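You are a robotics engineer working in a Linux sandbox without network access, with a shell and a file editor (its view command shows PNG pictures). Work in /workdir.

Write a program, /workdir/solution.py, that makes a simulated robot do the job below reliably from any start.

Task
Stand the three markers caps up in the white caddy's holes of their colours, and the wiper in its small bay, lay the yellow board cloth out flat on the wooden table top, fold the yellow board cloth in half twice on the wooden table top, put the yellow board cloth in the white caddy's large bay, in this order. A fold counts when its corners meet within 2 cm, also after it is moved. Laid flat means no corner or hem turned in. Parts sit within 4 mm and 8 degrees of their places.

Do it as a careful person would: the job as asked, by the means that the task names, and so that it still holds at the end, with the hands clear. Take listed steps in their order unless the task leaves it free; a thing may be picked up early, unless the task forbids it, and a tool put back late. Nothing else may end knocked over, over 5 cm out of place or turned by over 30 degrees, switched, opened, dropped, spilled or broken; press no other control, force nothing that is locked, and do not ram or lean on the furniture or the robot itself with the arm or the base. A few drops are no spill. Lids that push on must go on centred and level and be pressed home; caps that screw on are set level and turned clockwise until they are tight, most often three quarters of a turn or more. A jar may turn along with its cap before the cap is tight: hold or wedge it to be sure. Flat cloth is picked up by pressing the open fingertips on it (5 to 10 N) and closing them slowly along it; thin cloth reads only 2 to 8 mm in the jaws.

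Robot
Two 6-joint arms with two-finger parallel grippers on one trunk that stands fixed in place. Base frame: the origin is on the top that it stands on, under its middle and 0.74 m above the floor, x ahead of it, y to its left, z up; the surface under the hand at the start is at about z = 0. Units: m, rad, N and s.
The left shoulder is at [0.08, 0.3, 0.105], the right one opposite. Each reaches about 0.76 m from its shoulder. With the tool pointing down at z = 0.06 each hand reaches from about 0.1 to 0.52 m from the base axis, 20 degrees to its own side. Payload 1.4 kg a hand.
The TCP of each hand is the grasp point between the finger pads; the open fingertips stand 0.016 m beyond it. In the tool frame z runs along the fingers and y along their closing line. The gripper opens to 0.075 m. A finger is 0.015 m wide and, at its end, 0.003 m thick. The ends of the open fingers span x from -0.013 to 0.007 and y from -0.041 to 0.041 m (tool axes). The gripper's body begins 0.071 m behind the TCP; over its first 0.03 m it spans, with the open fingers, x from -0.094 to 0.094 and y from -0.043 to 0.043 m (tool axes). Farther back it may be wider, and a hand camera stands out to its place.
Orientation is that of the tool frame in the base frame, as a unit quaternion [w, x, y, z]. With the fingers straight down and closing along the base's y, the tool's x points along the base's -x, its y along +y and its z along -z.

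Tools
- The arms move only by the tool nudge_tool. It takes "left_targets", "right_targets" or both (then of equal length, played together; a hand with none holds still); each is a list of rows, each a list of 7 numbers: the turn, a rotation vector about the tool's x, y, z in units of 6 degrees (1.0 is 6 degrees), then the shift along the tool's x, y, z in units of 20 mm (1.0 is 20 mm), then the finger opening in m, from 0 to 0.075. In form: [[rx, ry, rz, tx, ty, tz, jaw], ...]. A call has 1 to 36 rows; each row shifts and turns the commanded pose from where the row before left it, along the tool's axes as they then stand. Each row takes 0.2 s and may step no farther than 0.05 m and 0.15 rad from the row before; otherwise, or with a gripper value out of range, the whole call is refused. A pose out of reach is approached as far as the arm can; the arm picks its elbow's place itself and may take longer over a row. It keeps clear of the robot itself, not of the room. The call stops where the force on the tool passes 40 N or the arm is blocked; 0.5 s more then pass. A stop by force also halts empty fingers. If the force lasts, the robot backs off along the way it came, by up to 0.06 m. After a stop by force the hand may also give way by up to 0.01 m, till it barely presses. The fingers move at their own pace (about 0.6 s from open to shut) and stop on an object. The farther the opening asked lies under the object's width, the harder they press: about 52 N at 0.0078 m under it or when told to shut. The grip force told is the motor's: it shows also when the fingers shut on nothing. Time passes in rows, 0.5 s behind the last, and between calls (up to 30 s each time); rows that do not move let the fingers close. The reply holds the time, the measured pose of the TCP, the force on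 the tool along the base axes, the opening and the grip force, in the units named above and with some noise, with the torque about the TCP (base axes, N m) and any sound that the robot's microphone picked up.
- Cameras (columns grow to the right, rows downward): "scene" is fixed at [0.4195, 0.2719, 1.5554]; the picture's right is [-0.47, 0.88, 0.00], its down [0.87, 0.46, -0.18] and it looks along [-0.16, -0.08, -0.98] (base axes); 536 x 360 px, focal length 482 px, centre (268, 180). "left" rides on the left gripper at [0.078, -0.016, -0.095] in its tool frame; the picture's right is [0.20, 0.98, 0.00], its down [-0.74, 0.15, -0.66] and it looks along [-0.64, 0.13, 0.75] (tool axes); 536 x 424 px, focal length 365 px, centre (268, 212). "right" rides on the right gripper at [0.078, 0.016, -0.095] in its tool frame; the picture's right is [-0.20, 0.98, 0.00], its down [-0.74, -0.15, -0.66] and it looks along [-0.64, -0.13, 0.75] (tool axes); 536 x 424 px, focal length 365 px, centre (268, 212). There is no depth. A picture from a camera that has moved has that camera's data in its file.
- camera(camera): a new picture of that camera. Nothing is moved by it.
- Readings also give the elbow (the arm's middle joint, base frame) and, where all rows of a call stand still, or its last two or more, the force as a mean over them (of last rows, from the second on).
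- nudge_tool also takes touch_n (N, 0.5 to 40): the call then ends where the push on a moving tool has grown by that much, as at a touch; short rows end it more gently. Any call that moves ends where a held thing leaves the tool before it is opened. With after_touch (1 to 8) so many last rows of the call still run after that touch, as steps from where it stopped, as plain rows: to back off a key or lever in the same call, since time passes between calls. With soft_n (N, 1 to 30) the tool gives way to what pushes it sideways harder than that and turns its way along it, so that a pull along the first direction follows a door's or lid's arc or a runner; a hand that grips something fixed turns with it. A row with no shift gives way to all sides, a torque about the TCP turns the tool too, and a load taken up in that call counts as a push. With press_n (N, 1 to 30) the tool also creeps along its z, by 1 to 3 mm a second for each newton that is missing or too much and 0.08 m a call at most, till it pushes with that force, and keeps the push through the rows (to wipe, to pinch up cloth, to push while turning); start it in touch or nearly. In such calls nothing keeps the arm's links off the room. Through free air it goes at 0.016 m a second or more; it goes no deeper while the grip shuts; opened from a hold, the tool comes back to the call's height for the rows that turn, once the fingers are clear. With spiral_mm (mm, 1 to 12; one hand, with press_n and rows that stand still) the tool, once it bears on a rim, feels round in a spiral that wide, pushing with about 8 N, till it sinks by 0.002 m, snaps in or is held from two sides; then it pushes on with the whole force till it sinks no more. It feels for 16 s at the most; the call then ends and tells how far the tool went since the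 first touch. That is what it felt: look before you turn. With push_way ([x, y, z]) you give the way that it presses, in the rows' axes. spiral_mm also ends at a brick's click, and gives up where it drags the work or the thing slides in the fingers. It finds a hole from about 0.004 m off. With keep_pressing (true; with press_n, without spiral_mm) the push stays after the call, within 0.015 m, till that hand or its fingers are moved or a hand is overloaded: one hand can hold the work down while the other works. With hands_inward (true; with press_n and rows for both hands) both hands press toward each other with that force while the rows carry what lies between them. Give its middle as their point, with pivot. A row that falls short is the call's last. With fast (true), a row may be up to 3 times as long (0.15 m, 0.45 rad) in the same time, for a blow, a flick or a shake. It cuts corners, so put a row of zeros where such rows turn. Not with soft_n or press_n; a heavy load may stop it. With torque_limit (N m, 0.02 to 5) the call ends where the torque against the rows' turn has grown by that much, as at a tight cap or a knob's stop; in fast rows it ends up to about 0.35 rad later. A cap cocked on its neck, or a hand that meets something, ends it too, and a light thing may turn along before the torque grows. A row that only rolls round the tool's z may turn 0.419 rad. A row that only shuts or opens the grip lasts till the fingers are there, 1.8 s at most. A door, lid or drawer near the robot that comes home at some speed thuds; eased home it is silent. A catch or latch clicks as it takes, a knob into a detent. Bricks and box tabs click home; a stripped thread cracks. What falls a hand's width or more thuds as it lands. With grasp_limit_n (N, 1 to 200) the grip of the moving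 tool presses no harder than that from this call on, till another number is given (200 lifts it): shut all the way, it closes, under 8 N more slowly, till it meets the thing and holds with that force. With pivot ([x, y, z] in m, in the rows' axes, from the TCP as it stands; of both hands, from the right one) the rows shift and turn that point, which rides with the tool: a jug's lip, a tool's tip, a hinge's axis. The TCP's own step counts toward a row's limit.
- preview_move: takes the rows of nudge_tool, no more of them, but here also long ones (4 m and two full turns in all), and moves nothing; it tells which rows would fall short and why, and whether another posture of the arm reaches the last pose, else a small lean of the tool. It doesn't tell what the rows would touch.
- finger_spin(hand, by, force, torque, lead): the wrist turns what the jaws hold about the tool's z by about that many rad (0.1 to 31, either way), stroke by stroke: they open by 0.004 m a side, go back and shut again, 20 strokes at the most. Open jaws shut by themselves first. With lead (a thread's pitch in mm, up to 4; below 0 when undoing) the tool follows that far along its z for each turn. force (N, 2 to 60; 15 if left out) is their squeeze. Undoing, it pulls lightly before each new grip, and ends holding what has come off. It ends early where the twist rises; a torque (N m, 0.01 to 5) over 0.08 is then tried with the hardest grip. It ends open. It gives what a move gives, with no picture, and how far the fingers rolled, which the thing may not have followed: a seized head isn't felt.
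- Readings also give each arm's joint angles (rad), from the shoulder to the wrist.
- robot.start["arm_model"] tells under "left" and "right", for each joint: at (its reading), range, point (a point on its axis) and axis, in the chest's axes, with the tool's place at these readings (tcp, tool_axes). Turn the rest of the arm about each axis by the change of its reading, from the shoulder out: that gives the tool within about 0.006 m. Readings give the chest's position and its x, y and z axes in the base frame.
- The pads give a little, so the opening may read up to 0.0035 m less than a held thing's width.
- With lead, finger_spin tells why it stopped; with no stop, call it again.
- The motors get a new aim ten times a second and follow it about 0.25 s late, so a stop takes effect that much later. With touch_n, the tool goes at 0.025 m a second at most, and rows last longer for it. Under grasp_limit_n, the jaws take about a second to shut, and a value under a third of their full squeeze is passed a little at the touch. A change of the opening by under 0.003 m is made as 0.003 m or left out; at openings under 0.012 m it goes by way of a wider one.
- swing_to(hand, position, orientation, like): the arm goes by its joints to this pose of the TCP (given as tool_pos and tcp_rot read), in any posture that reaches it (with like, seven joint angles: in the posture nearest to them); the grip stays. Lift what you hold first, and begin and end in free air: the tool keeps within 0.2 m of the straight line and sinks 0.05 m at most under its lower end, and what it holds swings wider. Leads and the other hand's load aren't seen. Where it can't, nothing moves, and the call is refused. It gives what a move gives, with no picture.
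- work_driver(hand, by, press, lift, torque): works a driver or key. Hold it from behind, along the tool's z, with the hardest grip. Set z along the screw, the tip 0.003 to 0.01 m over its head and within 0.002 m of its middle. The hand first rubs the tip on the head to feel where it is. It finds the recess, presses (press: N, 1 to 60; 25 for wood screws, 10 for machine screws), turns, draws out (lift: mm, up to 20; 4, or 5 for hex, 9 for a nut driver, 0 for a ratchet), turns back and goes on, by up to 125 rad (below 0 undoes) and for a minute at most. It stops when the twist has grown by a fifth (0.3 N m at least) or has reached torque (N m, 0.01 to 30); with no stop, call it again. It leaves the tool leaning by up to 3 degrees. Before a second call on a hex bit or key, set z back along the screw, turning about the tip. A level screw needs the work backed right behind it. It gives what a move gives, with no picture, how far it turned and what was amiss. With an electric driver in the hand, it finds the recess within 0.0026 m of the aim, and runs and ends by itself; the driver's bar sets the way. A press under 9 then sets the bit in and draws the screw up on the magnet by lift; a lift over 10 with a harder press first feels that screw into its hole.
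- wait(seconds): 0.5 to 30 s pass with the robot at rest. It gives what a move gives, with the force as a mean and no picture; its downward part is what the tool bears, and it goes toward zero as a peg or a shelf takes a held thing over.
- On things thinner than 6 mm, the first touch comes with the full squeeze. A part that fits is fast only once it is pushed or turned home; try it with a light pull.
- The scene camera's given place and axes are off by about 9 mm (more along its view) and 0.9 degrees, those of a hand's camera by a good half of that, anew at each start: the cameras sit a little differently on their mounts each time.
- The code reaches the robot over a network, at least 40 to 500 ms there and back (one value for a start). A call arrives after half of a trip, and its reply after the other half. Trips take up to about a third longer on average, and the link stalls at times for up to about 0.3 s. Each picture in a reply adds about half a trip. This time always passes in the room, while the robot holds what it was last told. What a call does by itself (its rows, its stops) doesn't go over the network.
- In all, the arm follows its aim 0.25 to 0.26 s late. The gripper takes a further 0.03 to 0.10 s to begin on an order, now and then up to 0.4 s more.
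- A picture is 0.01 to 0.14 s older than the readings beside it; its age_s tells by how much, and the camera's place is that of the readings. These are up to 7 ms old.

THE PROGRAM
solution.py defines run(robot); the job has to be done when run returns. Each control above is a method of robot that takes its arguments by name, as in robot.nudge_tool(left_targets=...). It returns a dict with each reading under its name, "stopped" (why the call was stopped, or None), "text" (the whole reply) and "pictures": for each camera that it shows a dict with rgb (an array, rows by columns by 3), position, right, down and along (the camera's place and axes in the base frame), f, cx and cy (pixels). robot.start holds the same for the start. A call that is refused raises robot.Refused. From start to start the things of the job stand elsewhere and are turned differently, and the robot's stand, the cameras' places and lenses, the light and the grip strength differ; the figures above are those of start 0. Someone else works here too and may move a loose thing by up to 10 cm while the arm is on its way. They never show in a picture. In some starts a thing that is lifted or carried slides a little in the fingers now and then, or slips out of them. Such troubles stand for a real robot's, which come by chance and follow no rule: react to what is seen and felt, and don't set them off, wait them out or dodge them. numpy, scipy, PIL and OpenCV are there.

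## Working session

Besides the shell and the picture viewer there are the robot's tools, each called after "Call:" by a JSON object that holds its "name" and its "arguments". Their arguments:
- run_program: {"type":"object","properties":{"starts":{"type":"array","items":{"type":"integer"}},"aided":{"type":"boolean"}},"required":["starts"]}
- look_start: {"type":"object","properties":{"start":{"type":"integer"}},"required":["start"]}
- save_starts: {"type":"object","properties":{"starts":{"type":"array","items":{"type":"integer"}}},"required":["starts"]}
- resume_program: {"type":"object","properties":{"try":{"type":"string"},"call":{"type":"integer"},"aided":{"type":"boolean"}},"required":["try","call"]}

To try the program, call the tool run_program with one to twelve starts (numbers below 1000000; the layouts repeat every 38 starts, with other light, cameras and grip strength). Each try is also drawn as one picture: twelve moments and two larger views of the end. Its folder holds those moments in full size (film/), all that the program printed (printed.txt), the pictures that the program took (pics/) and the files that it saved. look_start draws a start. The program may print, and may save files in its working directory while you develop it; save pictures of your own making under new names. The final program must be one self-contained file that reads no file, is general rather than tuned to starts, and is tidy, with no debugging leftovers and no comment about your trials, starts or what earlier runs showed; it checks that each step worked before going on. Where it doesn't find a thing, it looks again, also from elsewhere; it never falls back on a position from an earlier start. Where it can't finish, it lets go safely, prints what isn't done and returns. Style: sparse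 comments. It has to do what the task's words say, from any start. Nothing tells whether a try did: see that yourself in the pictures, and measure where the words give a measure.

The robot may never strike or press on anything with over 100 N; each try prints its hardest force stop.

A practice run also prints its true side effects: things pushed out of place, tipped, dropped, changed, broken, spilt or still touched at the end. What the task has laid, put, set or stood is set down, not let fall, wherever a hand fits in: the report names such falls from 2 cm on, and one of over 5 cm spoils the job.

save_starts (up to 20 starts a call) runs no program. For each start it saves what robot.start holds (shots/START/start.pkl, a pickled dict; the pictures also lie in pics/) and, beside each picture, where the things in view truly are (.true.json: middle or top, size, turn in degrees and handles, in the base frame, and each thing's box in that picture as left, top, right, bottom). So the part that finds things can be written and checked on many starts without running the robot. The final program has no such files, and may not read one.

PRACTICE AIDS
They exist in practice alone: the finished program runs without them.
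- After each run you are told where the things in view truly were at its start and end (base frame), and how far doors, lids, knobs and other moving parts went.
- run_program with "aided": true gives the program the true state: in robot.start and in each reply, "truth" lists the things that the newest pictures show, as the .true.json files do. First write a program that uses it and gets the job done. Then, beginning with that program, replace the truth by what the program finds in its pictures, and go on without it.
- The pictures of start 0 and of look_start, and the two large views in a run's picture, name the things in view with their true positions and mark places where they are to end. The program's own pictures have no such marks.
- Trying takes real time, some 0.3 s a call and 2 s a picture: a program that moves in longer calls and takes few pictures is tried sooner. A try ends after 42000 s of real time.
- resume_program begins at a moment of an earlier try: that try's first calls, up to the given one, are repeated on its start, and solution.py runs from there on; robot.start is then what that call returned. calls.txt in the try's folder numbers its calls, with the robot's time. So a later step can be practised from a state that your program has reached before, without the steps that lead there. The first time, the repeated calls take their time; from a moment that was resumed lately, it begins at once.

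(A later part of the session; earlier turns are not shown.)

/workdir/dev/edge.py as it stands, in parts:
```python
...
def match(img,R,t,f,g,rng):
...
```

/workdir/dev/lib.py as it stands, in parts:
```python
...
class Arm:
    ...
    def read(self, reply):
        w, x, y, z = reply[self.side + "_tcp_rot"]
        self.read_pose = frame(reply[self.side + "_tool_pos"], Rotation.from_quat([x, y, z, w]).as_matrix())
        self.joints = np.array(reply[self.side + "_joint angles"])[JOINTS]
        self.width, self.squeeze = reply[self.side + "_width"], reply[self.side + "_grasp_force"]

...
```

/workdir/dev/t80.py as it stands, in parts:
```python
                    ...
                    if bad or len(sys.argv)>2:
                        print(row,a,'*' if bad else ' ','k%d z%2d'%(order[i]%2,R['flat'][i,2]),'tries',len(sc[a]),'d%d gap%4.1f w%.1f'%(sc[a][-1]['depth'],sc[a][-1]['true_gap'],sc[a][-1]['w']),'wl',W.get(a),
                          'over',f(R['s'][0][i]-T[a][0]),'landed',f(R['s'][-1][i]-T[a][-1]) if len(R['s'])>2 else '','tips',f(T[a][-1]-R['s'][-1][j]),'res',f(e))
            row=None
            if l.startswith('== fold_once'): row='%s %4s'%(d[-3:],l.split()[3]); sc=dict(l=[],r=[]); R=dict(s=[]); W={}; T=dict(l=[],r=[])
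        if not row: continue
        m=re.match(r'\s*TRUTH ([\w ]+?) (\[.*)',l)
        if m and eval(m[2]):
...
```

```bash
cd /workdir; python3 - <<'E'
s=open('dev/t80.py').read()
s=s.replace("        if not row: continue\n","        m=re.match(r'\\s*TRUTH FLAT (\\[.*)',l)\n        if m and eval(m[1]): C=np.array(eval(m[1])[0]); o=np.argsort(C[:,0]); order=sorted(o[:2],key=lambda k:-C[k,1])+sorted(o[2:],key=lambda k:C[k,1]); FLAT=C[order]\n        if not row: continue\n").replace("R['flat'][i,2]","Z[i,2]").replace("R=dict(s=[]);","R=dict(s=[]); Z=FLAT;")
open('dev/t80.py','w').write(s)
E
python3 dev/t80.py 084; echo; python3 dev/t80.py 080; echo; python3 dev/t80.py 084 all | grep -v "\*" | head -40; python3 dev/t80.py 080 all | wc -l; python3 dev/t80.py 084 all | wc -l
```

```text
118 1309 l * k0 z 5 tries 2 d18 gap 8.1 w2.2 wl 2.2 over  -11  23  4 landed   -9  21  9 tips   -9 -52  6 res   32 -10 -8
119  538 r * k1 z13 tries 1 d16 gap 9.0 w1.5 wl 1.5 over   10   3-10 landed    7   2 -7 tips  -23  55 11 res  -21  58 -2
119  706 l * k1 z 4 tries 1 d16 gap11.1 w1.5 wl 1.5 over   14  -1-13 landed    4   1 -7 tips  -24 -53 12 res  -22 -49  2
119  878 l * k1 z 1 tries 1 d16 gap 9.0 w0.5 wl 0.5 over  -19  31 15 landed    0  36 21 tips  -15 -48 11 res  -12   4  9
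120  524 l * k1 z 1 tries 1 d16 gap 9.4 w1.6 wl 1.6 over    8  36 11 landed   17  20 -5 tips  -21 -41 13 res   -3 -17  4
120 1122 l * k1 z 1 tries 1 d16 gap 9.8 w1.6 wl 1.6 over   13  30 -8 landed    9  31 -4 tips  -21 -43 11 res  -19   4 15
120 1122 r * k0 z 7 tries 1 d16 gap10.1 w1.6 wl 1.6 over    5 -42 -3 landed    6 -39 -9 tips  -21  56 12 res    7  17  1
120 1245 r * k1 z 1 tries 1 d16 gap 9.5 w0.5 wl 0.5 over  -18 -35  4 landed  -13 -36 15 tips  -19  54 12 res   -4  10 17
121  448 l * k0 z 1 tries 1 d16 gap11.1 w1.3 wl 1.3 over   -4  37 -4 landed   -2  35  2 tips  -23 -44 11 res -215 -56 72
121  448 r * k1 z 1 tries 1 d16 gap 9.1 w0.5 wl 0.5 over  -13 -36 16 landed   -5 -36 22 tips  -17  56 12 res  -21  50  4
121  714 l * k1 z 8 tries 1 d16 gap 7.9 w1.8 wl 1.8 over   14   3-17 landed   -2  -2-10 tips  -25 -46  5 res  -40 -42 -2
121  841 r * k1 z10 tries 1 d16 gap 8.6 w1.5 wl 1.5 over    9  -8 10 landed   11 -10  8 tips  -21  52  5 res   -1  33 -4
122  695 r * k1 z 1 tries 1 d16 gap 9.2 w1.5 wl 1.5 over   19 -22 -4 landed   15 -22 -3 tips  -17  50 12 res   -1  18  2
122  848 r * k0 z 9 tries 2 d18 gap 9.7 w1.9 wl 1.9 over    9 -15 19 landed   14  -8 18 tips  -12  50 11 res   28  22 -3
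123  385 l * k0 z 1 tries 2 d18 gap 9.9 w1.9 wl 1.9 over   16  37-23 landed   -1  34  8 tips  -22 -51 11 res   -7  -5 13
123  825 r * k1 z 1 tries 1 d16 gap10.1 w0.4 wl 0.4 over   -8 -34 19 landed    7 -30 24 tips  -16  52  8 res   15   2  6
124  956 l * k0 z 6 tries 1 d16 gap 7.4 w1.7 wl 1.7 over  -12  35 21 landed   -2  36 25 tips  -24 -42 11 res  -41   6  9
124  956 r * k1 z 6 tries 1 d16 gap10.7 w1.7 wl 1.7 over   -4 -36 21 landed   -3 -35 24 tips  -24  49 10 res    7  34 30
125  646 l * k0 z 3 tries 1 d16 gap 6.9 w1.5 wl 1.5 over   11  44 -6 landed    9  45 -5 tips  -20 -28 13 res  -14  14  3
125  646 r * k1 z 1 tries 1 d16 gap11.4 w1.5 wl 1.5 over  -11 -30 19 landed    2 -31 25 tips  -15  61 14 res   10  17  9
125 1397 l * k1 z 1 tries 1 d16 gap10.8 w1.8 wl 1.8 over  -22  36 -8 landed  -15  34 15 tips  -21 -47  8 res   -5  -5 18
127  267 l * k0 z 1 tries 2 d18 gap 9.2 w1.9 wl 1.9 over  -11  22 17 landed   -2  24 22 tips  -14 -56 12 res   28 -22  0
127  267 r * k1 z 5 tries 1 d16 gap 8.6 w1.6 wl 1.6 over   -4 -28 25 landed    3 -29 25 tips  -21  30 11 res   -5 -16  0
127 1135 r * k1 z 1 tries 1 d16 gap 9.3 w1.6 wl 1.6 over   -1 -32 19 landed    2 -32 20 tips  -16  52 12 res    0   4 15
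128 1091 r * k1 z 1 tries 1 d16 gap 9.2 w1.5 wl 1.5 over  -15 -34 14 landed    6 -36 19 tips  -16  55 11 res    1  11 11
129  230 l * k1 z 1 tries 1 d16 gap 9.3 w2.1 wl 2.1 over  -32  13-13 landed  -31  20-11 tips  -27 -57 13 res  -53  -3  4
129  230 r * k0 z 1 tries 1 d16 gap 9.4 w1.6 wl 1.6 over   -1 -42 -1 landed   10 -31 21 tips  -27  48 11 res  -38   5  5
129  827 l * k1 z 1 tries 1 d16 gap 9.6 w1.6 wl 1.6 over   18  36 -2 landed   14  34  7 tips  -30 -52  9 res   -8  -9 17

106 1220 l * k1 z 1 tries 1 d16 gap10.4 w1.8 wl 1.8 over  -15  21 -9 landed  -15  24 -8 tips  -29 -47  2 res   25 -11  1
106 1220 r * k0 z 6 tries 1 d16 gap 9.7 w1.6 wl 1.6 over   -8 -35  4 landed   -6 -28 16 tips   -9  39 -4 res   28  -5 -4
108  278 l * k0 z 1 tries 3 d24 gap 9.9 w2.0 wl 2.0 over    7   7 23 landed    8   7 23 tips  -23 -49 11 res   25 -24  2
108  278 r * k1 z 4 tries 1 d16 gap 9.0 w1.5 wl 1.5 over    6 -42 15 landed   13 -40 11 tips  -25  35 11 res   -8 -17  0
108 1129 r * k1 z16 tries 1 d16 gap 9.4 w1.6 wl 1.6 over   10 -37  1 landed   11 -33 -3 tips  -23  47  4 res  -15  15 -1
111 1157 l * k1 z 1 tries 1 d16 gap 9.8 w1.7 wl 1.7 over  -16  41 16 landed    6  44 20 tips  -23 -51  7 res  -13   8  9
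113  862 l * k0 z 2 tries 2 d20 gap 7.0 w2.1 wl 2.1 over  -11  25 21 landed   -4  26 24 tips  -19 -52  8 res   16  -8  9
114 1078 l * k1 z 1 tries 1 d16 gap 8.9 w0.5 wl 0.5 over  -26  27  6 landed  -16  35 16 tips  -22 -37  8 res    2   0 21
114 1078 r * k0 z 1 tries 2 d20 gap 8.9 w2.1 wl 2.1 over   -6 -26 -2 landed   -5 -26  8 tips   29  61 11 res   62  23  0
115 1013 l * k0 z 4 tries 1 d16 gap11.0 w1.5 wl 1.5 over   12  33 10 landed    6  21 20 tips   -2 -26 -2 res   20   3  3
116  269 l * k0 z 1 tries 2 d20 gap 9.2 w2.3 wl 2.3 over   -4  28 13 landed    6  28 17 tips   27 -60 11 res   61 -31  0
116  269 r * k1 z13 tries 1 d16 gap 9.4 w1.9 wl 1.9 over   -4 -36 20 landed   -2 -36 23 tips  -18  35 11 res    5 -25 -2
116  900 r * k1 z13 tries 1 d16 gap10.1 w0.8 wl 0.8 over   15 -16-13 landed    6 -20-10 tips  -24  48 11 res  -22  -4  1

118 1074 l   k1 z11 tries 1 d16 gap 8.6 w1.4 wl 1.4 over    0  33  4 landed   -1  32 12 tips  -20 -53 13 res   -8 -10  1
118 1074 r   k0 z 3 tries 1 d16 gap 8.7 w1.4 wl 1.4 over   16 -33  4 landed   12 -28 11 tips  -23  42 11 res   -3   0  2
118 1309 r   k1 z 1 tries 1 d16 gap10.5 w1.8 wl 1.8 over  -24 -18-14 landed  -12 -22 22 tips  -24  40  6 res   -6 -11  8
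119  366 l   k1 z12 tries 1 d16 gap10.1 w1.5 wl 1.5 over   16  33  3 landed    7  14-11 tips  -28 -44 10 res  -14  -6  1
119  366 r   k0 z 1 tries 1 d16 gap10.3 w1.5 wl 1.5 over  -10 -37 14 landed    8 -27 22 tips  -19  51 11 res   -1   2  2
119  538 l   k0 z 2 tries 1 d16 gap10.5 w1.5 wl 1.5 over   -4  46 -4 landed    8  42 -3 tips  -20 -34  5 res   -8   7 -2
119  706 r   k0 z 4 tries 1 d16 gap 9.3 w1.5 wl 1.5 over   13 -37 -3 landed   11 -29  5 tips  -15  47  9 res    1   8  0
119  878 r   k0 z 6 tries 1 d16 gap 8.4 w1.8 wl 1.8 over    1 -46 14 landed   13 -42 15 tips  -23  40 10 res    1   4  9
120  524 r   k0 z 1 tries 1 d16 gap 9.4 w2.3 wl 2.3 over  -15 -38 18 landed    4 -39 21 tips  -23  48  7 res    3   8  4
120  644 l   k0 z 1 tries 1 d16 gap 9.4 w0.7 wl 0.7 over  -27  14 16 landed   -2  29 29 tips  -20 -46 10 res   -5   2  6
120  644 r   k1 z 4 tries 1 d16 gap 9.9 w1.3 wl 1.3 over    8 -42 13 landed    4 -42 14 tips  -16  47 10 res   -3   3  2
120 1245 l   k0 z 3 tries 1 d16 gap 9.3 w0.4 wl 0.4 over   16  32  2 landed    2  26 22 tips  -22 -36 11 res   -5   4  7
121  714 r   k0 z 1 tries 2 d18 gap 8.5 w1.8 wl 1.8 over  -10 -27 13 landed   -2 -29 17 tips  -19  43 11 res   -2   3  1
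121  841 l   k0 z 1 tries 1 d16 gap10.8 w1.0 wl 1.0 over   18  40-16 landed    9  41 -5 tips  -19 -39  7 res   -7   4  4
121  978 l   k0 z 5 tries 1 d16 gap 9.4 w1.8 wl 1.8 over    4  45 14 landed   14  43 13 tips  -22 -43 10 res   -2   2  5
121  978 r   k1 z 4 tries 1 d16 gap 9.5 w1.8 wl 1.8 over  -23 -35 18 landed  -27 -10 12 tips  -16  56 11 res    1   6 11
122  401 l   k1 z 2 tries 1 d16 gap10.1 w1.5 wl 1.5 over  -13  39 15 landed    5  40 17 tips  -18 -53 10 res   -2  -3  2
122  401 r   k0 z 1 tries 1 d16 gap 9.7 w1.5 wl 1.5 over   12 -36  8 landed   13 -38  7 tips  -20  45 13 res   -4  -3  1
122  695 l   k0 z 1 tries 1 d16 gap 9.6 w1.5 wl 1.5 over    2  50 10 landed    5  48 11 tips  -16 -45 12 res   -1   1  1
122  848 l   k1 z 1 tries 1 d16 gap 9.7 w0.4 wl 0.4 over  -16  38 13 landed    3  41 18 tips  -17 -41  5 res  -12   7  0
122 1522 l   k1 z 1 tries 1 d16 gap11.2 w1.5 wl 1.5 over   -8  33 20 landed   -1  34 22 tips  -14 -56 11 res    1  -4  4
122 1522 r   k0 z 1 tries 1 d16 gap 9.1 w1.5 wl 1.5 over    7 -35  9 landed   -1 -25 27 tips  -21  41  9 res   -4  -3  2
123  385 r   k1 z17 tries 1 d16 gap10.3 w1.9 wl 1.9 over   -8 -27 35 landed   -5 -28 37 tips  -28  44  5 res   -9  -3  2
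123  612 l   k1 z 1 tries 1 d16 gap 9.1 w0.7 wl 0.7 over  -19  35 12 landed    2  41 18 tips  -22 -51 13 res   -5  -2  8
123  612 r   k0 z 3 tries 1 d16 gap 9.1 w1.9 wl 1.9 over    3 -39  6 landed   10 -38  6 tips  -18  43 10 res   -5  -1  1
123  825 l   k0 z 2 tries 1 d16 gap 9.5 w1.5 wl 1.5 over   -5  39 -6 landed   21  18  8 tips  -24 -44 10 res   14  -1 -1
123 1267 l   k1 z 2 tries 1 d16 gap10.0 w1.9 wl 1.9 over  -11  39 19 landed    8  41 20 tips  -20 -53  9 res   -5   4  5
123 1267 r   k0 z 1 tries 1 d16 gap 9.5 w1.5 wl 1.5 over    1 -38-10 landed  -10 -31  7 tips  -19  40  5 res   -1   6  6
123 1521 l   k1 z 3 tries 1 d16 gap10.3 w0.7 wl 0.7 over    4  41 14 landed    9  40 13 tips  -21 -48 12 res   -9   0  2
123 1521 r   k0 z 1 tries 2 d18 gap10.6 w0.4 wl 0.4 over   -9 -36  7 landed    6 -36 11 tips  -22  40 11 res   -6   1  5
124  218 l   k1 z 1 tries 1 d16 gap11.0 w1.7 wl 1.7 over  -28  20 10 landed   -9  30 24 tips  -24 -42 11 res   -1  -2  5
124  218 r   k0 z 1 tries 1 d16 gap 9.5 w1.7 wl 1.7 over   15 -32  6 landed   13 -34  7 tips  -21  49 11 res   -1  -1  2
124  613 l   k0 z 2 tries 1 d16 gap 8.5 w2.0 wl 2.0 over   -2  34 13 landed   14  32  0 tips  -16 -44  6 res    0   0  2
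124  613 r   k1 z 2 tries 1 d16 gap10.9 w1.7 wl 1.7 over  -15 -19  4 landed  -13 -18  8 tips  -22  50 13 res    0   6 14
125  240 l   k1 z 1 tries 1 d16 gap 9.3 w1.8 wl 1.8 over  -29  16 -8 landed  -18  18 21 tips  -20 -47  6 res    0  -1  5
125  240 r   k0 z 1 tries 1 d16 gap 9.4 w1.5 wl 1.5 over    4 -38 -1 landed    6 -26 22 tips  -21  47 12 res   -2   2  2
125  886 l   k1 z11 tries 1 d16 gap10.7 w1.5 wl 1.5 over  -28  14 -4 landed  -21  16 17 tips  -24 -48  9 res  -11   4  8
125  886 r   k0 z 1 tries 1 d16 gap 9.6 w1.5 wl 1.5 over    1 -36  1 landed    6 -32 -7 tips  -24  46  5 res    1   7  1
125 1057 l   k0 z 5 tries 1 d16 gap 9.8 w1.8 wl 1.8 over    9  29 23 landed    9  16  9 tips  -20 -58 12 res    0  -6  6
125 1057 r   k1 z10 tries 1 d16 gap10.6 w1.5 wl 1.5 over    4 -39 10 landed   13 -38  3 tips  -26  42 10 res  -11  -3  0
52
84
```

```bash
cd /workdir; wc -l dev/src/*.py; cat dev/src/j_cloth.py
```

```text
   232 dev/src/a_base.py
   174 dev/src/b_motion.py
   231 dev/src/c_vision.py
   233 dev/src/d_things.py
    67 dev/src/e_calibration.py
   106 dev/src/f_bench.py
   257 dev/src/g_parts.py
   137 dev/src/h_outline.py
   401 dev/src/i_hands.py
   283 dev/src/j_cloth.py
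    19 dev/src/k_main.py
  2140 total


AHEAD, LEFT = heading(0), heading(np.pi / 2)
HEM_INSET, HEM_LEAN = 0.045, rad(17)
PASSES = 150


def square_at(middle, depth=CLOTH_SIDE, width=CLOTH_SIDE):
    return [middle + AHEAD * x * depth / 2 + LEFT * y * width / 2 for x, y in ((-1, 1), (-1, -1), (1, -1), (1, 1))]


class Cloth:
    """Spreads, folds and stows the cloth."""

    def __init__(self, bench):
        self.bench, self.body, self.hands = bench, bench.body, Hands(bench)
        self.left, self.right = bench.left, bench.right
        self.spot, self.table_edge, self.looks, self.shares = None, None, [], []
        self.folds, self.is_smooth, self.smoothings, self.slides, self.setbacks = 0, False, 0, 0, 0
        self.sides = cycle(rad([0, -50, 40]))

    def find_spot(self):
        """Picks the free place, before both arms and at the table's far edge, where the cloth is to lie."""
        views = self.hands.look_at({self.left: np.array([0.42, 0.2, 0]), self.right: np.array([0.3, -0.06, 0])})
        bare, ranges = top_view(views, ["wood", "yellow"], 0.0)
        blocked = cv2.morphologyEx(np.uint8((bare < 0.5) & (ranges < 2)), cv2.MORPH_OPEN, np.ones((5, 5), np.uint8)) > 0
        beyond = np.where(blocked & (TABLE.x > 0.35), TABLE.x, 0.5).min(1)
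        self.table_edge = float(np.median(beyond[np.abs(TABLE.y[:, 0] - 0.15) < 0.1]))
        x = self.table_edge - 0.017 - CLOTH_SIDE / 2
        clutter = TABLE.y[blocked & (np.abs(TABLE.x - x) < CLOTH_SIDE / 2) & (TABLE.y < 0.02)]
        self.spot = np.array([x, max(0.1, clutter.max(initial=-1) + 0.012 + CLOTH_SIDE / 2), 0])

    def lay(self, span, turning, aside=0.0, draw=0.025):
        """Lets the cloth hang from both hands and draws it over the table's edge onto its spot; from higher up, it comes nearer."""
        hands, left, right, (x, y, _) = self.hands, self.left, self.right, self.spot + aside * LEFT
        start, line = (tips_of(left) + tips_of(right)) / 2, bearing(tips_of(left) - tips_of(right))
        yaws = {arm: yaw_of(arm) + (np.pi / 2 - line) * (arm in turning) for arm in (left, right)}
        out, near = self.table_edge + 0.055, x - CLOTH_SIDE / 2 + 0.018
        span = max(span, 0.175)
        lean = HEM_LEAN + 3.5 * max(0.205 - span, 0)

        def abreast(*middles):
            return {arm: [(middle + sign * LEFT * span / 2, yaws[arm], toward(-sign * LEFT, lean)) for middle in middles]
                    for arm, sign in ((left, 1), (right, -1))}

        halfway = heading((line + np.pi / 2) / 2) * span / 2
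        lifts = {arm: [(at_height(start + sign * halfway, 0.16), yaw_of(arm), toward(-sign * unit(halfway), lean))]
                 for arm, sign in ((left, 1), (right, -1))}
        hands.carry({arm: lifts[arm] + route for arm, route in abreast((0.42, y, 0.34), (out, y, 0.34)).items()}, 0.2)
        hands.carry(abreast((out, y, 0.17), (near + max(0.055 - draw, 0), y, draw), (near, y, 0.012)), 0.2)
        hands.let_go([left, right], 0.034, -0.008 * AHEAD)

    def hindrance(self, points):
        """How far each point is from where the left hand can easily take cloth: in reach, off the caddy's walls and the markers."""
        reach, local = np.linalg.norm(points - self.left.base, axis=1), apply(inverse(self.bench.caddy), points)[:, :2]
        room = np.maximum(BAY_HALF - np.abs(local - LARGE_BAY[:2]).max(1), (np.abs(local) - CADDY_HALF).max(1))
        flaws = [0.17 - reach, reach - 0.42, points[:, 0] - self.table_edge + 0.03, 5 * (0.045 - room)]
        flaws += [0.17 - np.linalg.norm(points[:, :2] - post[:2], axis=1) for post in self.body.posts]
        return np.maximum(flaws, 0).sum(0)

    def take_hold(self, outline, quad):
        """Takes loose cloth by its outline, on another side each time, and folded cloth by its top layer."""
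        if self.folds or distance(outline.points.mean(0), self.bay()) < 0.12:
            depths = cv2.distanceTransform(outline.mask, cv2.DIST_L2, 3) * TABLE.step
            points = np.stack([TABLE.x, TABLE.y, 0 * TABLE.x], 2)[depths > 0.7 * min(depths.max(), 0.04)]
            offsets = np.linalg.norm(points - quad.on_side(1, 0.047) - 0.03 * quad.inward[1], axis=1)
            self.hands.pluck(self.left, at_height(points[np.argmin(offsets + 2 * self.hindrance(points))], 0.008))
        else:
            points = outline.points
            best = int(np.argmax(points @ heading(next(self.sides))))
            steps = np.abs(wrap(np.arange(len(points)) - best - 40 * (outline.share > 0.45), len(points)))
            index = int(np.argmin(steps * TABLE.step + 10 * self.hindrance(points)))
            self.hands.scoop({self.left: Grasp(points[index], outline.inward(index), 0.028, tilt=rad(3.5))})

    def unfurl(self, outline, quad):
        """Hung from any point, the cloth ends in a corner; hung from both of them, in a corner next to that one."""
        hands, left, right, (x, y, _) = self.hands, self.left, self.right, self.spot
        self.body.park(right)
        try:
            self.take_hold(outline, quad)
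        finally:
            self.folds, self.shares = 0, []
        top = self.spot + [0.025, 0, 0.6]
        hands.carry({left: [(at_height(tips_of(left), 0.25), yaw_of(left), UPRIGHT), (top, bearing(top - left.base), UPRIGHT)]}, 0.22)
        hands.catch(right, tips_of(left))
        reach, out = heading(rad(80)) * min(distance(tips_of(left), tips_of(right)) - 0.03, 0.3) / 2, self.table_edge + 0.07
        for middles in ([(x + 0.1, y + 0.07, 0.34), (out, y + 0.06, 0.32)], [(out, y + 0.06, 0.16), (x - 0.11, y + 0.08, 0.03)]):
            hands.carry({left: [(middle + reach, 0.0, UPRIGHT) for middle in middles],
                         right: [(middle - reach, rad(80), toward(heading(1.2), rad(25))) for middle in middles]}, 0.2)
        hands.let_go([left])
        third = hands.find_tip(left, np.cross(unit(reach), UP), np.array([x + 0.08, y + 0.04, 0]))
        hem = max(third.edges, key=lambda edge: edge @ (tips_of(right) - third.tip))
        hands.scoop({left: Grasp(third.tip + 0.04 * hem, unit(third.inward - hem * (third.inward @ hem)))})
        self.lay(min(distance(tips_of(left), tips_of(right)) + 0.01, CLOTH_SIDE - 0.07), [left], 0.015, 0.09)

    def hem_grasps(self, quad, side):
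        """Both hands on the near or the far hem, away from its corners so that these stay flat."""
        return {arm: Grasp(quad.on_side(side, sign * HEM_INSET), quad.inward[side], yaw=bearing(sign * quad.along[side]), lean=HEM_LEAN)
                for arm, sign in ((self.left, 1 - side), (self.right, side - 1))}

    def spread(self, outline, quad):
        """Lays the cloth anew from its better hem or, if it is bunched or that doesn't help, from scratch."""
        flaws = {side: abs(quad.lengths[side] - CLOTH_SIDE) + quad.dents[side] + 0.01 * (side == 0) for side in (0, 2)}
        sides = [side for side in sorted(flaws, key=flaws.get) if flaws[side] < 0.08
                 and all(0.168 < grasp.point[0] < self.table_edge - 0.012 for grasp in self.hem_grasps(quad, side).values())]
        needed, self.is_smooth = min(self.shares[-1] + 0.03, 0.9) if self.shares else 0.52, False
        if sides and not self.folds and quad.share > needed and self.setbacks < 3 and len(self.shares) < 6:
            side = sides[self.setbacks % len(sides)]
            self.hands.scoop(self.hem_grasps(quad, side))
            span = max(distance(tips_of(self.left), tips_of(self.right)), min(quad.lengths[side], CLOTH_SIDE) - 2 * HEM_INSET)
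            self.lay(span, [self.left, self.right])
            self.shares.append(quad.share)
        else:
            self.unfurl(outline, quad)

    def stretch(self, corners, way, z, pulls=None):
        """Pats down the corners of a hem, pulls it along if asked, and strokes it out to them. Each arm has a corner and the way out to it."""
        self.hands.pat({arm: (corner - 0.011 * (out + way), unit(out + way)) for arm, (corner, out) in corners.items()}, z)
        self.hands.touch({arm: (corner - 0.06 * out - 0.014 * way, way) for arm, (corner, out) in corners.items()}, z)
        self.hands.stroke({arm: [pulls[arm] if pulls else STILL, 0.058 * out] for arm, (_, out) in corners.items()})

    def smooth(self, quad):
        """Pulls the open cloth square onto its spot and smooths its near hem."""
        grasps, skew = self.hem_grasps(quad, 0), bearing(quad.inward[0] - quad.inward[2])
        self.is_smooth, self.smoothings = True, self.smoothings + 1
        self.left.jaw = self.right.jaw = 0.004
        self.body.travel({arm: first_in_reach(arm, grasp.poses(arm), 0.04) @ BACKED for arm, grasp in grasps.items()})
        points = np.array([grasp.point for grasp in grasps.values()])
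        pulls = self.spot + (points - quad.corners.mean(0)) @ rot(skew * UP) - points
        pulls[:, 0] = np.maximum(pulls[:, 0] - max(pulls[:, 0].max(), 0), np.minimum(0.178 - points[:, 0], 0))
        pulls[:, 1] = np.clip(pulls[:, 1].mean(), -0.015, 0.015)
        self.stretch({self.left: (quad.corners[0], -quad.along[0]), self.right: (quad.corners[1], quad.along[0])},
                     -quad.inward[0], 0.002, dict(zip(grasps, pulls)))

    def fold_over(self, quad, side, grasps, z, peak, overhang):
        """Lays this side on the opposite one. The hem comes to lie beyond the fingertips, which stop short by that.
        Returns the way that it went and, for each arm, the corner and the way out to it."""
        hands, way, along = self.hands, unit(quad.inward[side] - quad.inward[side - 2]), -quad.along[side - 2]
        insets = {arm: (grasp.point - quad.corners[side + (arm is self.right)]) @ quad.along[side] for arm, grasp in grasps.items()}
        outs = {arm: -along * np.sign(inset) for arm, inset in insets.items()}
        corners = {arm: quad.corners[side - 1 - (arm is self.right)] for arm in grasps}
        yaws = {arm: yaw_of(arm) for arm in grasps}

        def swing(*places):
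            ends = {arm: corners[arm] + along * insets[arm] - way * overhang[0] - outs[arm] * overhang[1] for arm in grasps}
            hands.carry({arm: [(grasp.point + (ends[arm] - grasp.point) * share + min(height, peak) * UP, yaws[arm], toward(-outs[arm], grasp.lean))
                               for share, height in places] for arm, grasp in grasps.items()}, 0.13)

        swing((0.26, 0.072), (0.5, 0.1), (0.72, 0.078))
        for places in ([(0.95, 0.033), (1.0, 0.011)], [(1.0, 0.011)]):
            corners = {arm: hands.sight(arm, corners[arm], way, outs[arm], z) for arm in grasps}
            swing(*places)
        hands.let_go(list(grasps), aside=0.012 * way)
        return {arm: (corners[arm], outs[arm]) for arm in grasps}, way

    def fold_once(self, quad):
        """Lays the near half on the far half."""
        grasps = self.hem_grasps(quad, 0)
        self.hands.scoop(grasps)
        corners, way = self.fold_over(quad, 0, grasps, 0.002, 0.08, (0.015, 0))
        self.folds, self.smoothings, self.looks = 1, 0, list(quad.corners[2:] - 0.08 * AHEAD)
        self.stretch(corners, way, 0.004)

    def fold_again(self, strip):
        """Lays the left half on the right half."""
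        self.body.park(self.right)
        grasp = self.hands.shovel(self.left, strip, 2, 0.065, 0.03)
        self.fold_over(strip, 3, {self.left: grasp}, 0.004, 0.045, (grasp.depth - 0.005, 0.003))
        self.folds, self.slides, self.is_smooth, self.looks = 2, 0, False, [strip.corners[2] - 0.07 * AHEAD + 0.04 * LEFT]

    def flatten(self, packet):
        """Pats down the open corner of the folded cloth."""
        self.is_smooth, self.looks, self.left.jaw = True, [packet.corners[2] - 0.07 * AHEAD + 0.04 * LEFT], 0.004
        self.body.park(self.right)
        self.body.travel({self.left: self.left.within_reach(pointing(packet.corners.mean(0) + 0.07 * UP, 0.0))})
        self.hands.pat({self.left: (packet.corners[2] + 0.011 * (packet.inward[1] + packet.inward[2]), -unit(packet.inward[1] + packet.inward[2]))}, 0.008)

    def stow(self, packet):
        """Draws the folded cloth by its spine over the rim and into the bay."""
        hands, arm = self.hands, self.left
        self.body.park(self.right)
        self.bench.caddy_in(self.bench.look_over(arm, apply(self.bench.caddy, LARGE_BAY), back=0.13))
        bay, across = self.bay() - 0.004 * AHEAD, self.bench.caddy[:3, 1]
        hands.shovel(arm, packet, 4, packet.lengths[3] / 2, -0.04)
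        way = across * np.sign(across[1])
        yaw = yaw_of(arm) + wrap(bearing(way) - bearing(-packet.inward[3]))
        hands.carry({arm: [(bay + way * s + z * UP, yaw, UPRIGHT) for s, z in ((-0.25, 0.04), (-0.13, 0.06), (-0.03, 0.06))]})
        hands.carry({arm: [(bay + way * s + z * UP, yaw, UPRIGHT) for s, z in ((0.016, 0.04), (0.038, 0.018))]}, 0.08)
        hands.let_go([arm], 0.03)
        self.looks = [bay]

    def slide(self, middle):
        """Draws the folded cloth to the middle of the bay under one fingertip, which shifts no layer."""
        arm, step = self.left, self.bay() + 0.003 * (LEFT - AHEAD) - middle
        self.slides, self.looks, arm.jaw = self.slides + 1, [self.bay()], 0.004
        self.body.travel({arm: arm.within_reach(pointing(middle + 0.075 * UP, bearing(middle - arm.base)), margin=0.1)})
        self.hands.touch({arm: (middle, STILL)}, 0.012)
        self.hands.stroke({arm: [step + 0.003 * unit(step)]})

    def bay(self):
        return at_height(apply(self.bench.caddy, LARGE_BAY), 0)

    def room_in_bay(self, points):
        return BAY_HALF - np.abs(apply(inverse(self.bench.caddy), points) - LARGE_BAY)[..., :2].max()

    def corners_meet(self, arm, quad, corner, limit, turns=(0,)):
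        """Whether close looks, from these sides, show the layers' corners within the limit of each other."""
        point, inward = at_height(quad.corners[corner], 0.006), unit(quad.inward[corner] + quad.inward[corner - 1])
        return all(corner_spread(self.hands.peer(arm, point, rot(rad(turn) * UP) @ inward), point, inward, 0.0035 * self.folds) < limit
                   for turn in turns)

    def set_down(self):
        """Draws whatever is still held onto the table, by one hand, and takes the hands off it."""
        other, arm = sorted((self.right, self.left), key=lambda arm: (holds_cloth(arm), arm.jaw == 0))
        if arm.jaw == 0 and tips_of(arm)[2] > 0.07:
            end = self.spot + [-0.11, 0, 0.04]
            with suppress(Setback):
                self.body.grip({other: 0.03})
                self.body.park(other)
            try:
                self.hands.carry({arm: [(point, yaw_of(arm), UPRIGHT) for point in (at_height(self.spot, tips_of(arm)[2]), end)]})
            except Setback:
                with suppress(Setback):
                    self.body.travel({arm: arm.within_reach(pointing(end + TIP * UP, bearing(end - arm.base)))}, 0.15)
        with suppress(Setback):
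            self.hands.let_go([arm, other])

    def put_away(self):
        self.find_spot()
        for _ in range(PASSES):
            try:
                if self.advance():
                    return
                self.setbacks = 0
            except Setback:
                self.setbacks += 1
                self.set_down()
        raise Failed("the cloth could not be folded and put away")

    def advance(self):
        """Measures the cloth and takes the step that its shape calls for. A bad fold is undone. True once the job is done."""
        looks, self.looks = self.looks, square_at(self.spot - 0.03 * AHEAD, 0.23, 0.26)
        outline = self.hands.measure(looks, (0.002, 0.004, 0.008)[self.folds], -0.1 if self.folds else 0.08)
        quad, middle, folds = outline.quad(AHEAD), outline.points.mean(0), self.folds * (self.setbacks < 3)
        is_stowed = folds == 2 and outline.share > 0.18 and self.room_in_bay(outline.points) > -0.008
        is_in_sight = is_stowed and self.room_in_bay(quad.corners[2]) > 0.012
        if is_in_sight and self.corners_meet(self.left, quad, 2, 0.017, (-12, 12)):
            return True
        if folds == 2 and not is_in_sight and self.room_in_bay(middle) > 0.045 and self.slides < 3:
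            self.slide(middle)
        elif folds == 2 and middle[1] < 0.23 and self.is_packet(quad):
            self.stow(quad)
        elif folds == 2 and middle[1] < 0.23 and not self.is_smooth and quad.measures(CLOTH_SIDE / 2, CLOTH_SIDE / 2, 0.03, 0.03):
            self.flatten(quad)
        elif folds and self.is_strip(quad):
            self.fold_again(quad)
        elif self.is_smooth and self.is_flat(quad) and self.is_handy(quad):
            self.fold_once(quad)
        elif not self.is_smooth and self.is_open(quad) and self.is_handy(quad):
            self.smooth(quad)
        else:
            self.spread(outline, quad)
        return False

    def is_packet(self, quad):
        return quad.measures(CLOTH_SIDE / 2, CLOTH_SIDE / 2, 0.025, 0.022) and self.corners_meet(self.right, quad, 2, 0.02)

    def is_strip(self, quad):
        return (quad.measures(CLOTH_SIDE / 2, CLOTH_SIDE, 0.018, 0.022)
                and self.corners_meet(self.left, quad, 3, 0.015) and self.corners_meet(self.right, quad, 2, 0.015))

    def is_open(self, quad):
        return quad.measures(CLOTH_SIDE, CLOTH_SIDE, 0.045, 0.03) and quad.share > 0.92

    def is_flat(self, quad):
        """The demands ease a little once the cloth has been smoothed several times in vain."""
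        ease = min(1 + 0.08 * max(self.smoothings - 3, 0), 1.5)
        return (quad.measures(CLOTH_SIDE - 0.003, CLOTH_SIDE - 0.003, 0.012 * ease, 0.011 * ease) and quad.share > 0.92
                and quad.blunts.max() < 0.0105 * ease and quad.skews.max() < rad(3.5) * ease)

    def is_handy(self, quad):
        xs = quad.corners[:, 0]
        return np.abs(quad.corners - square_at(self.spot)).max() < 0.065 and xs.min() > 0.166 and xs.max() < self.table_edge + 0.012
```

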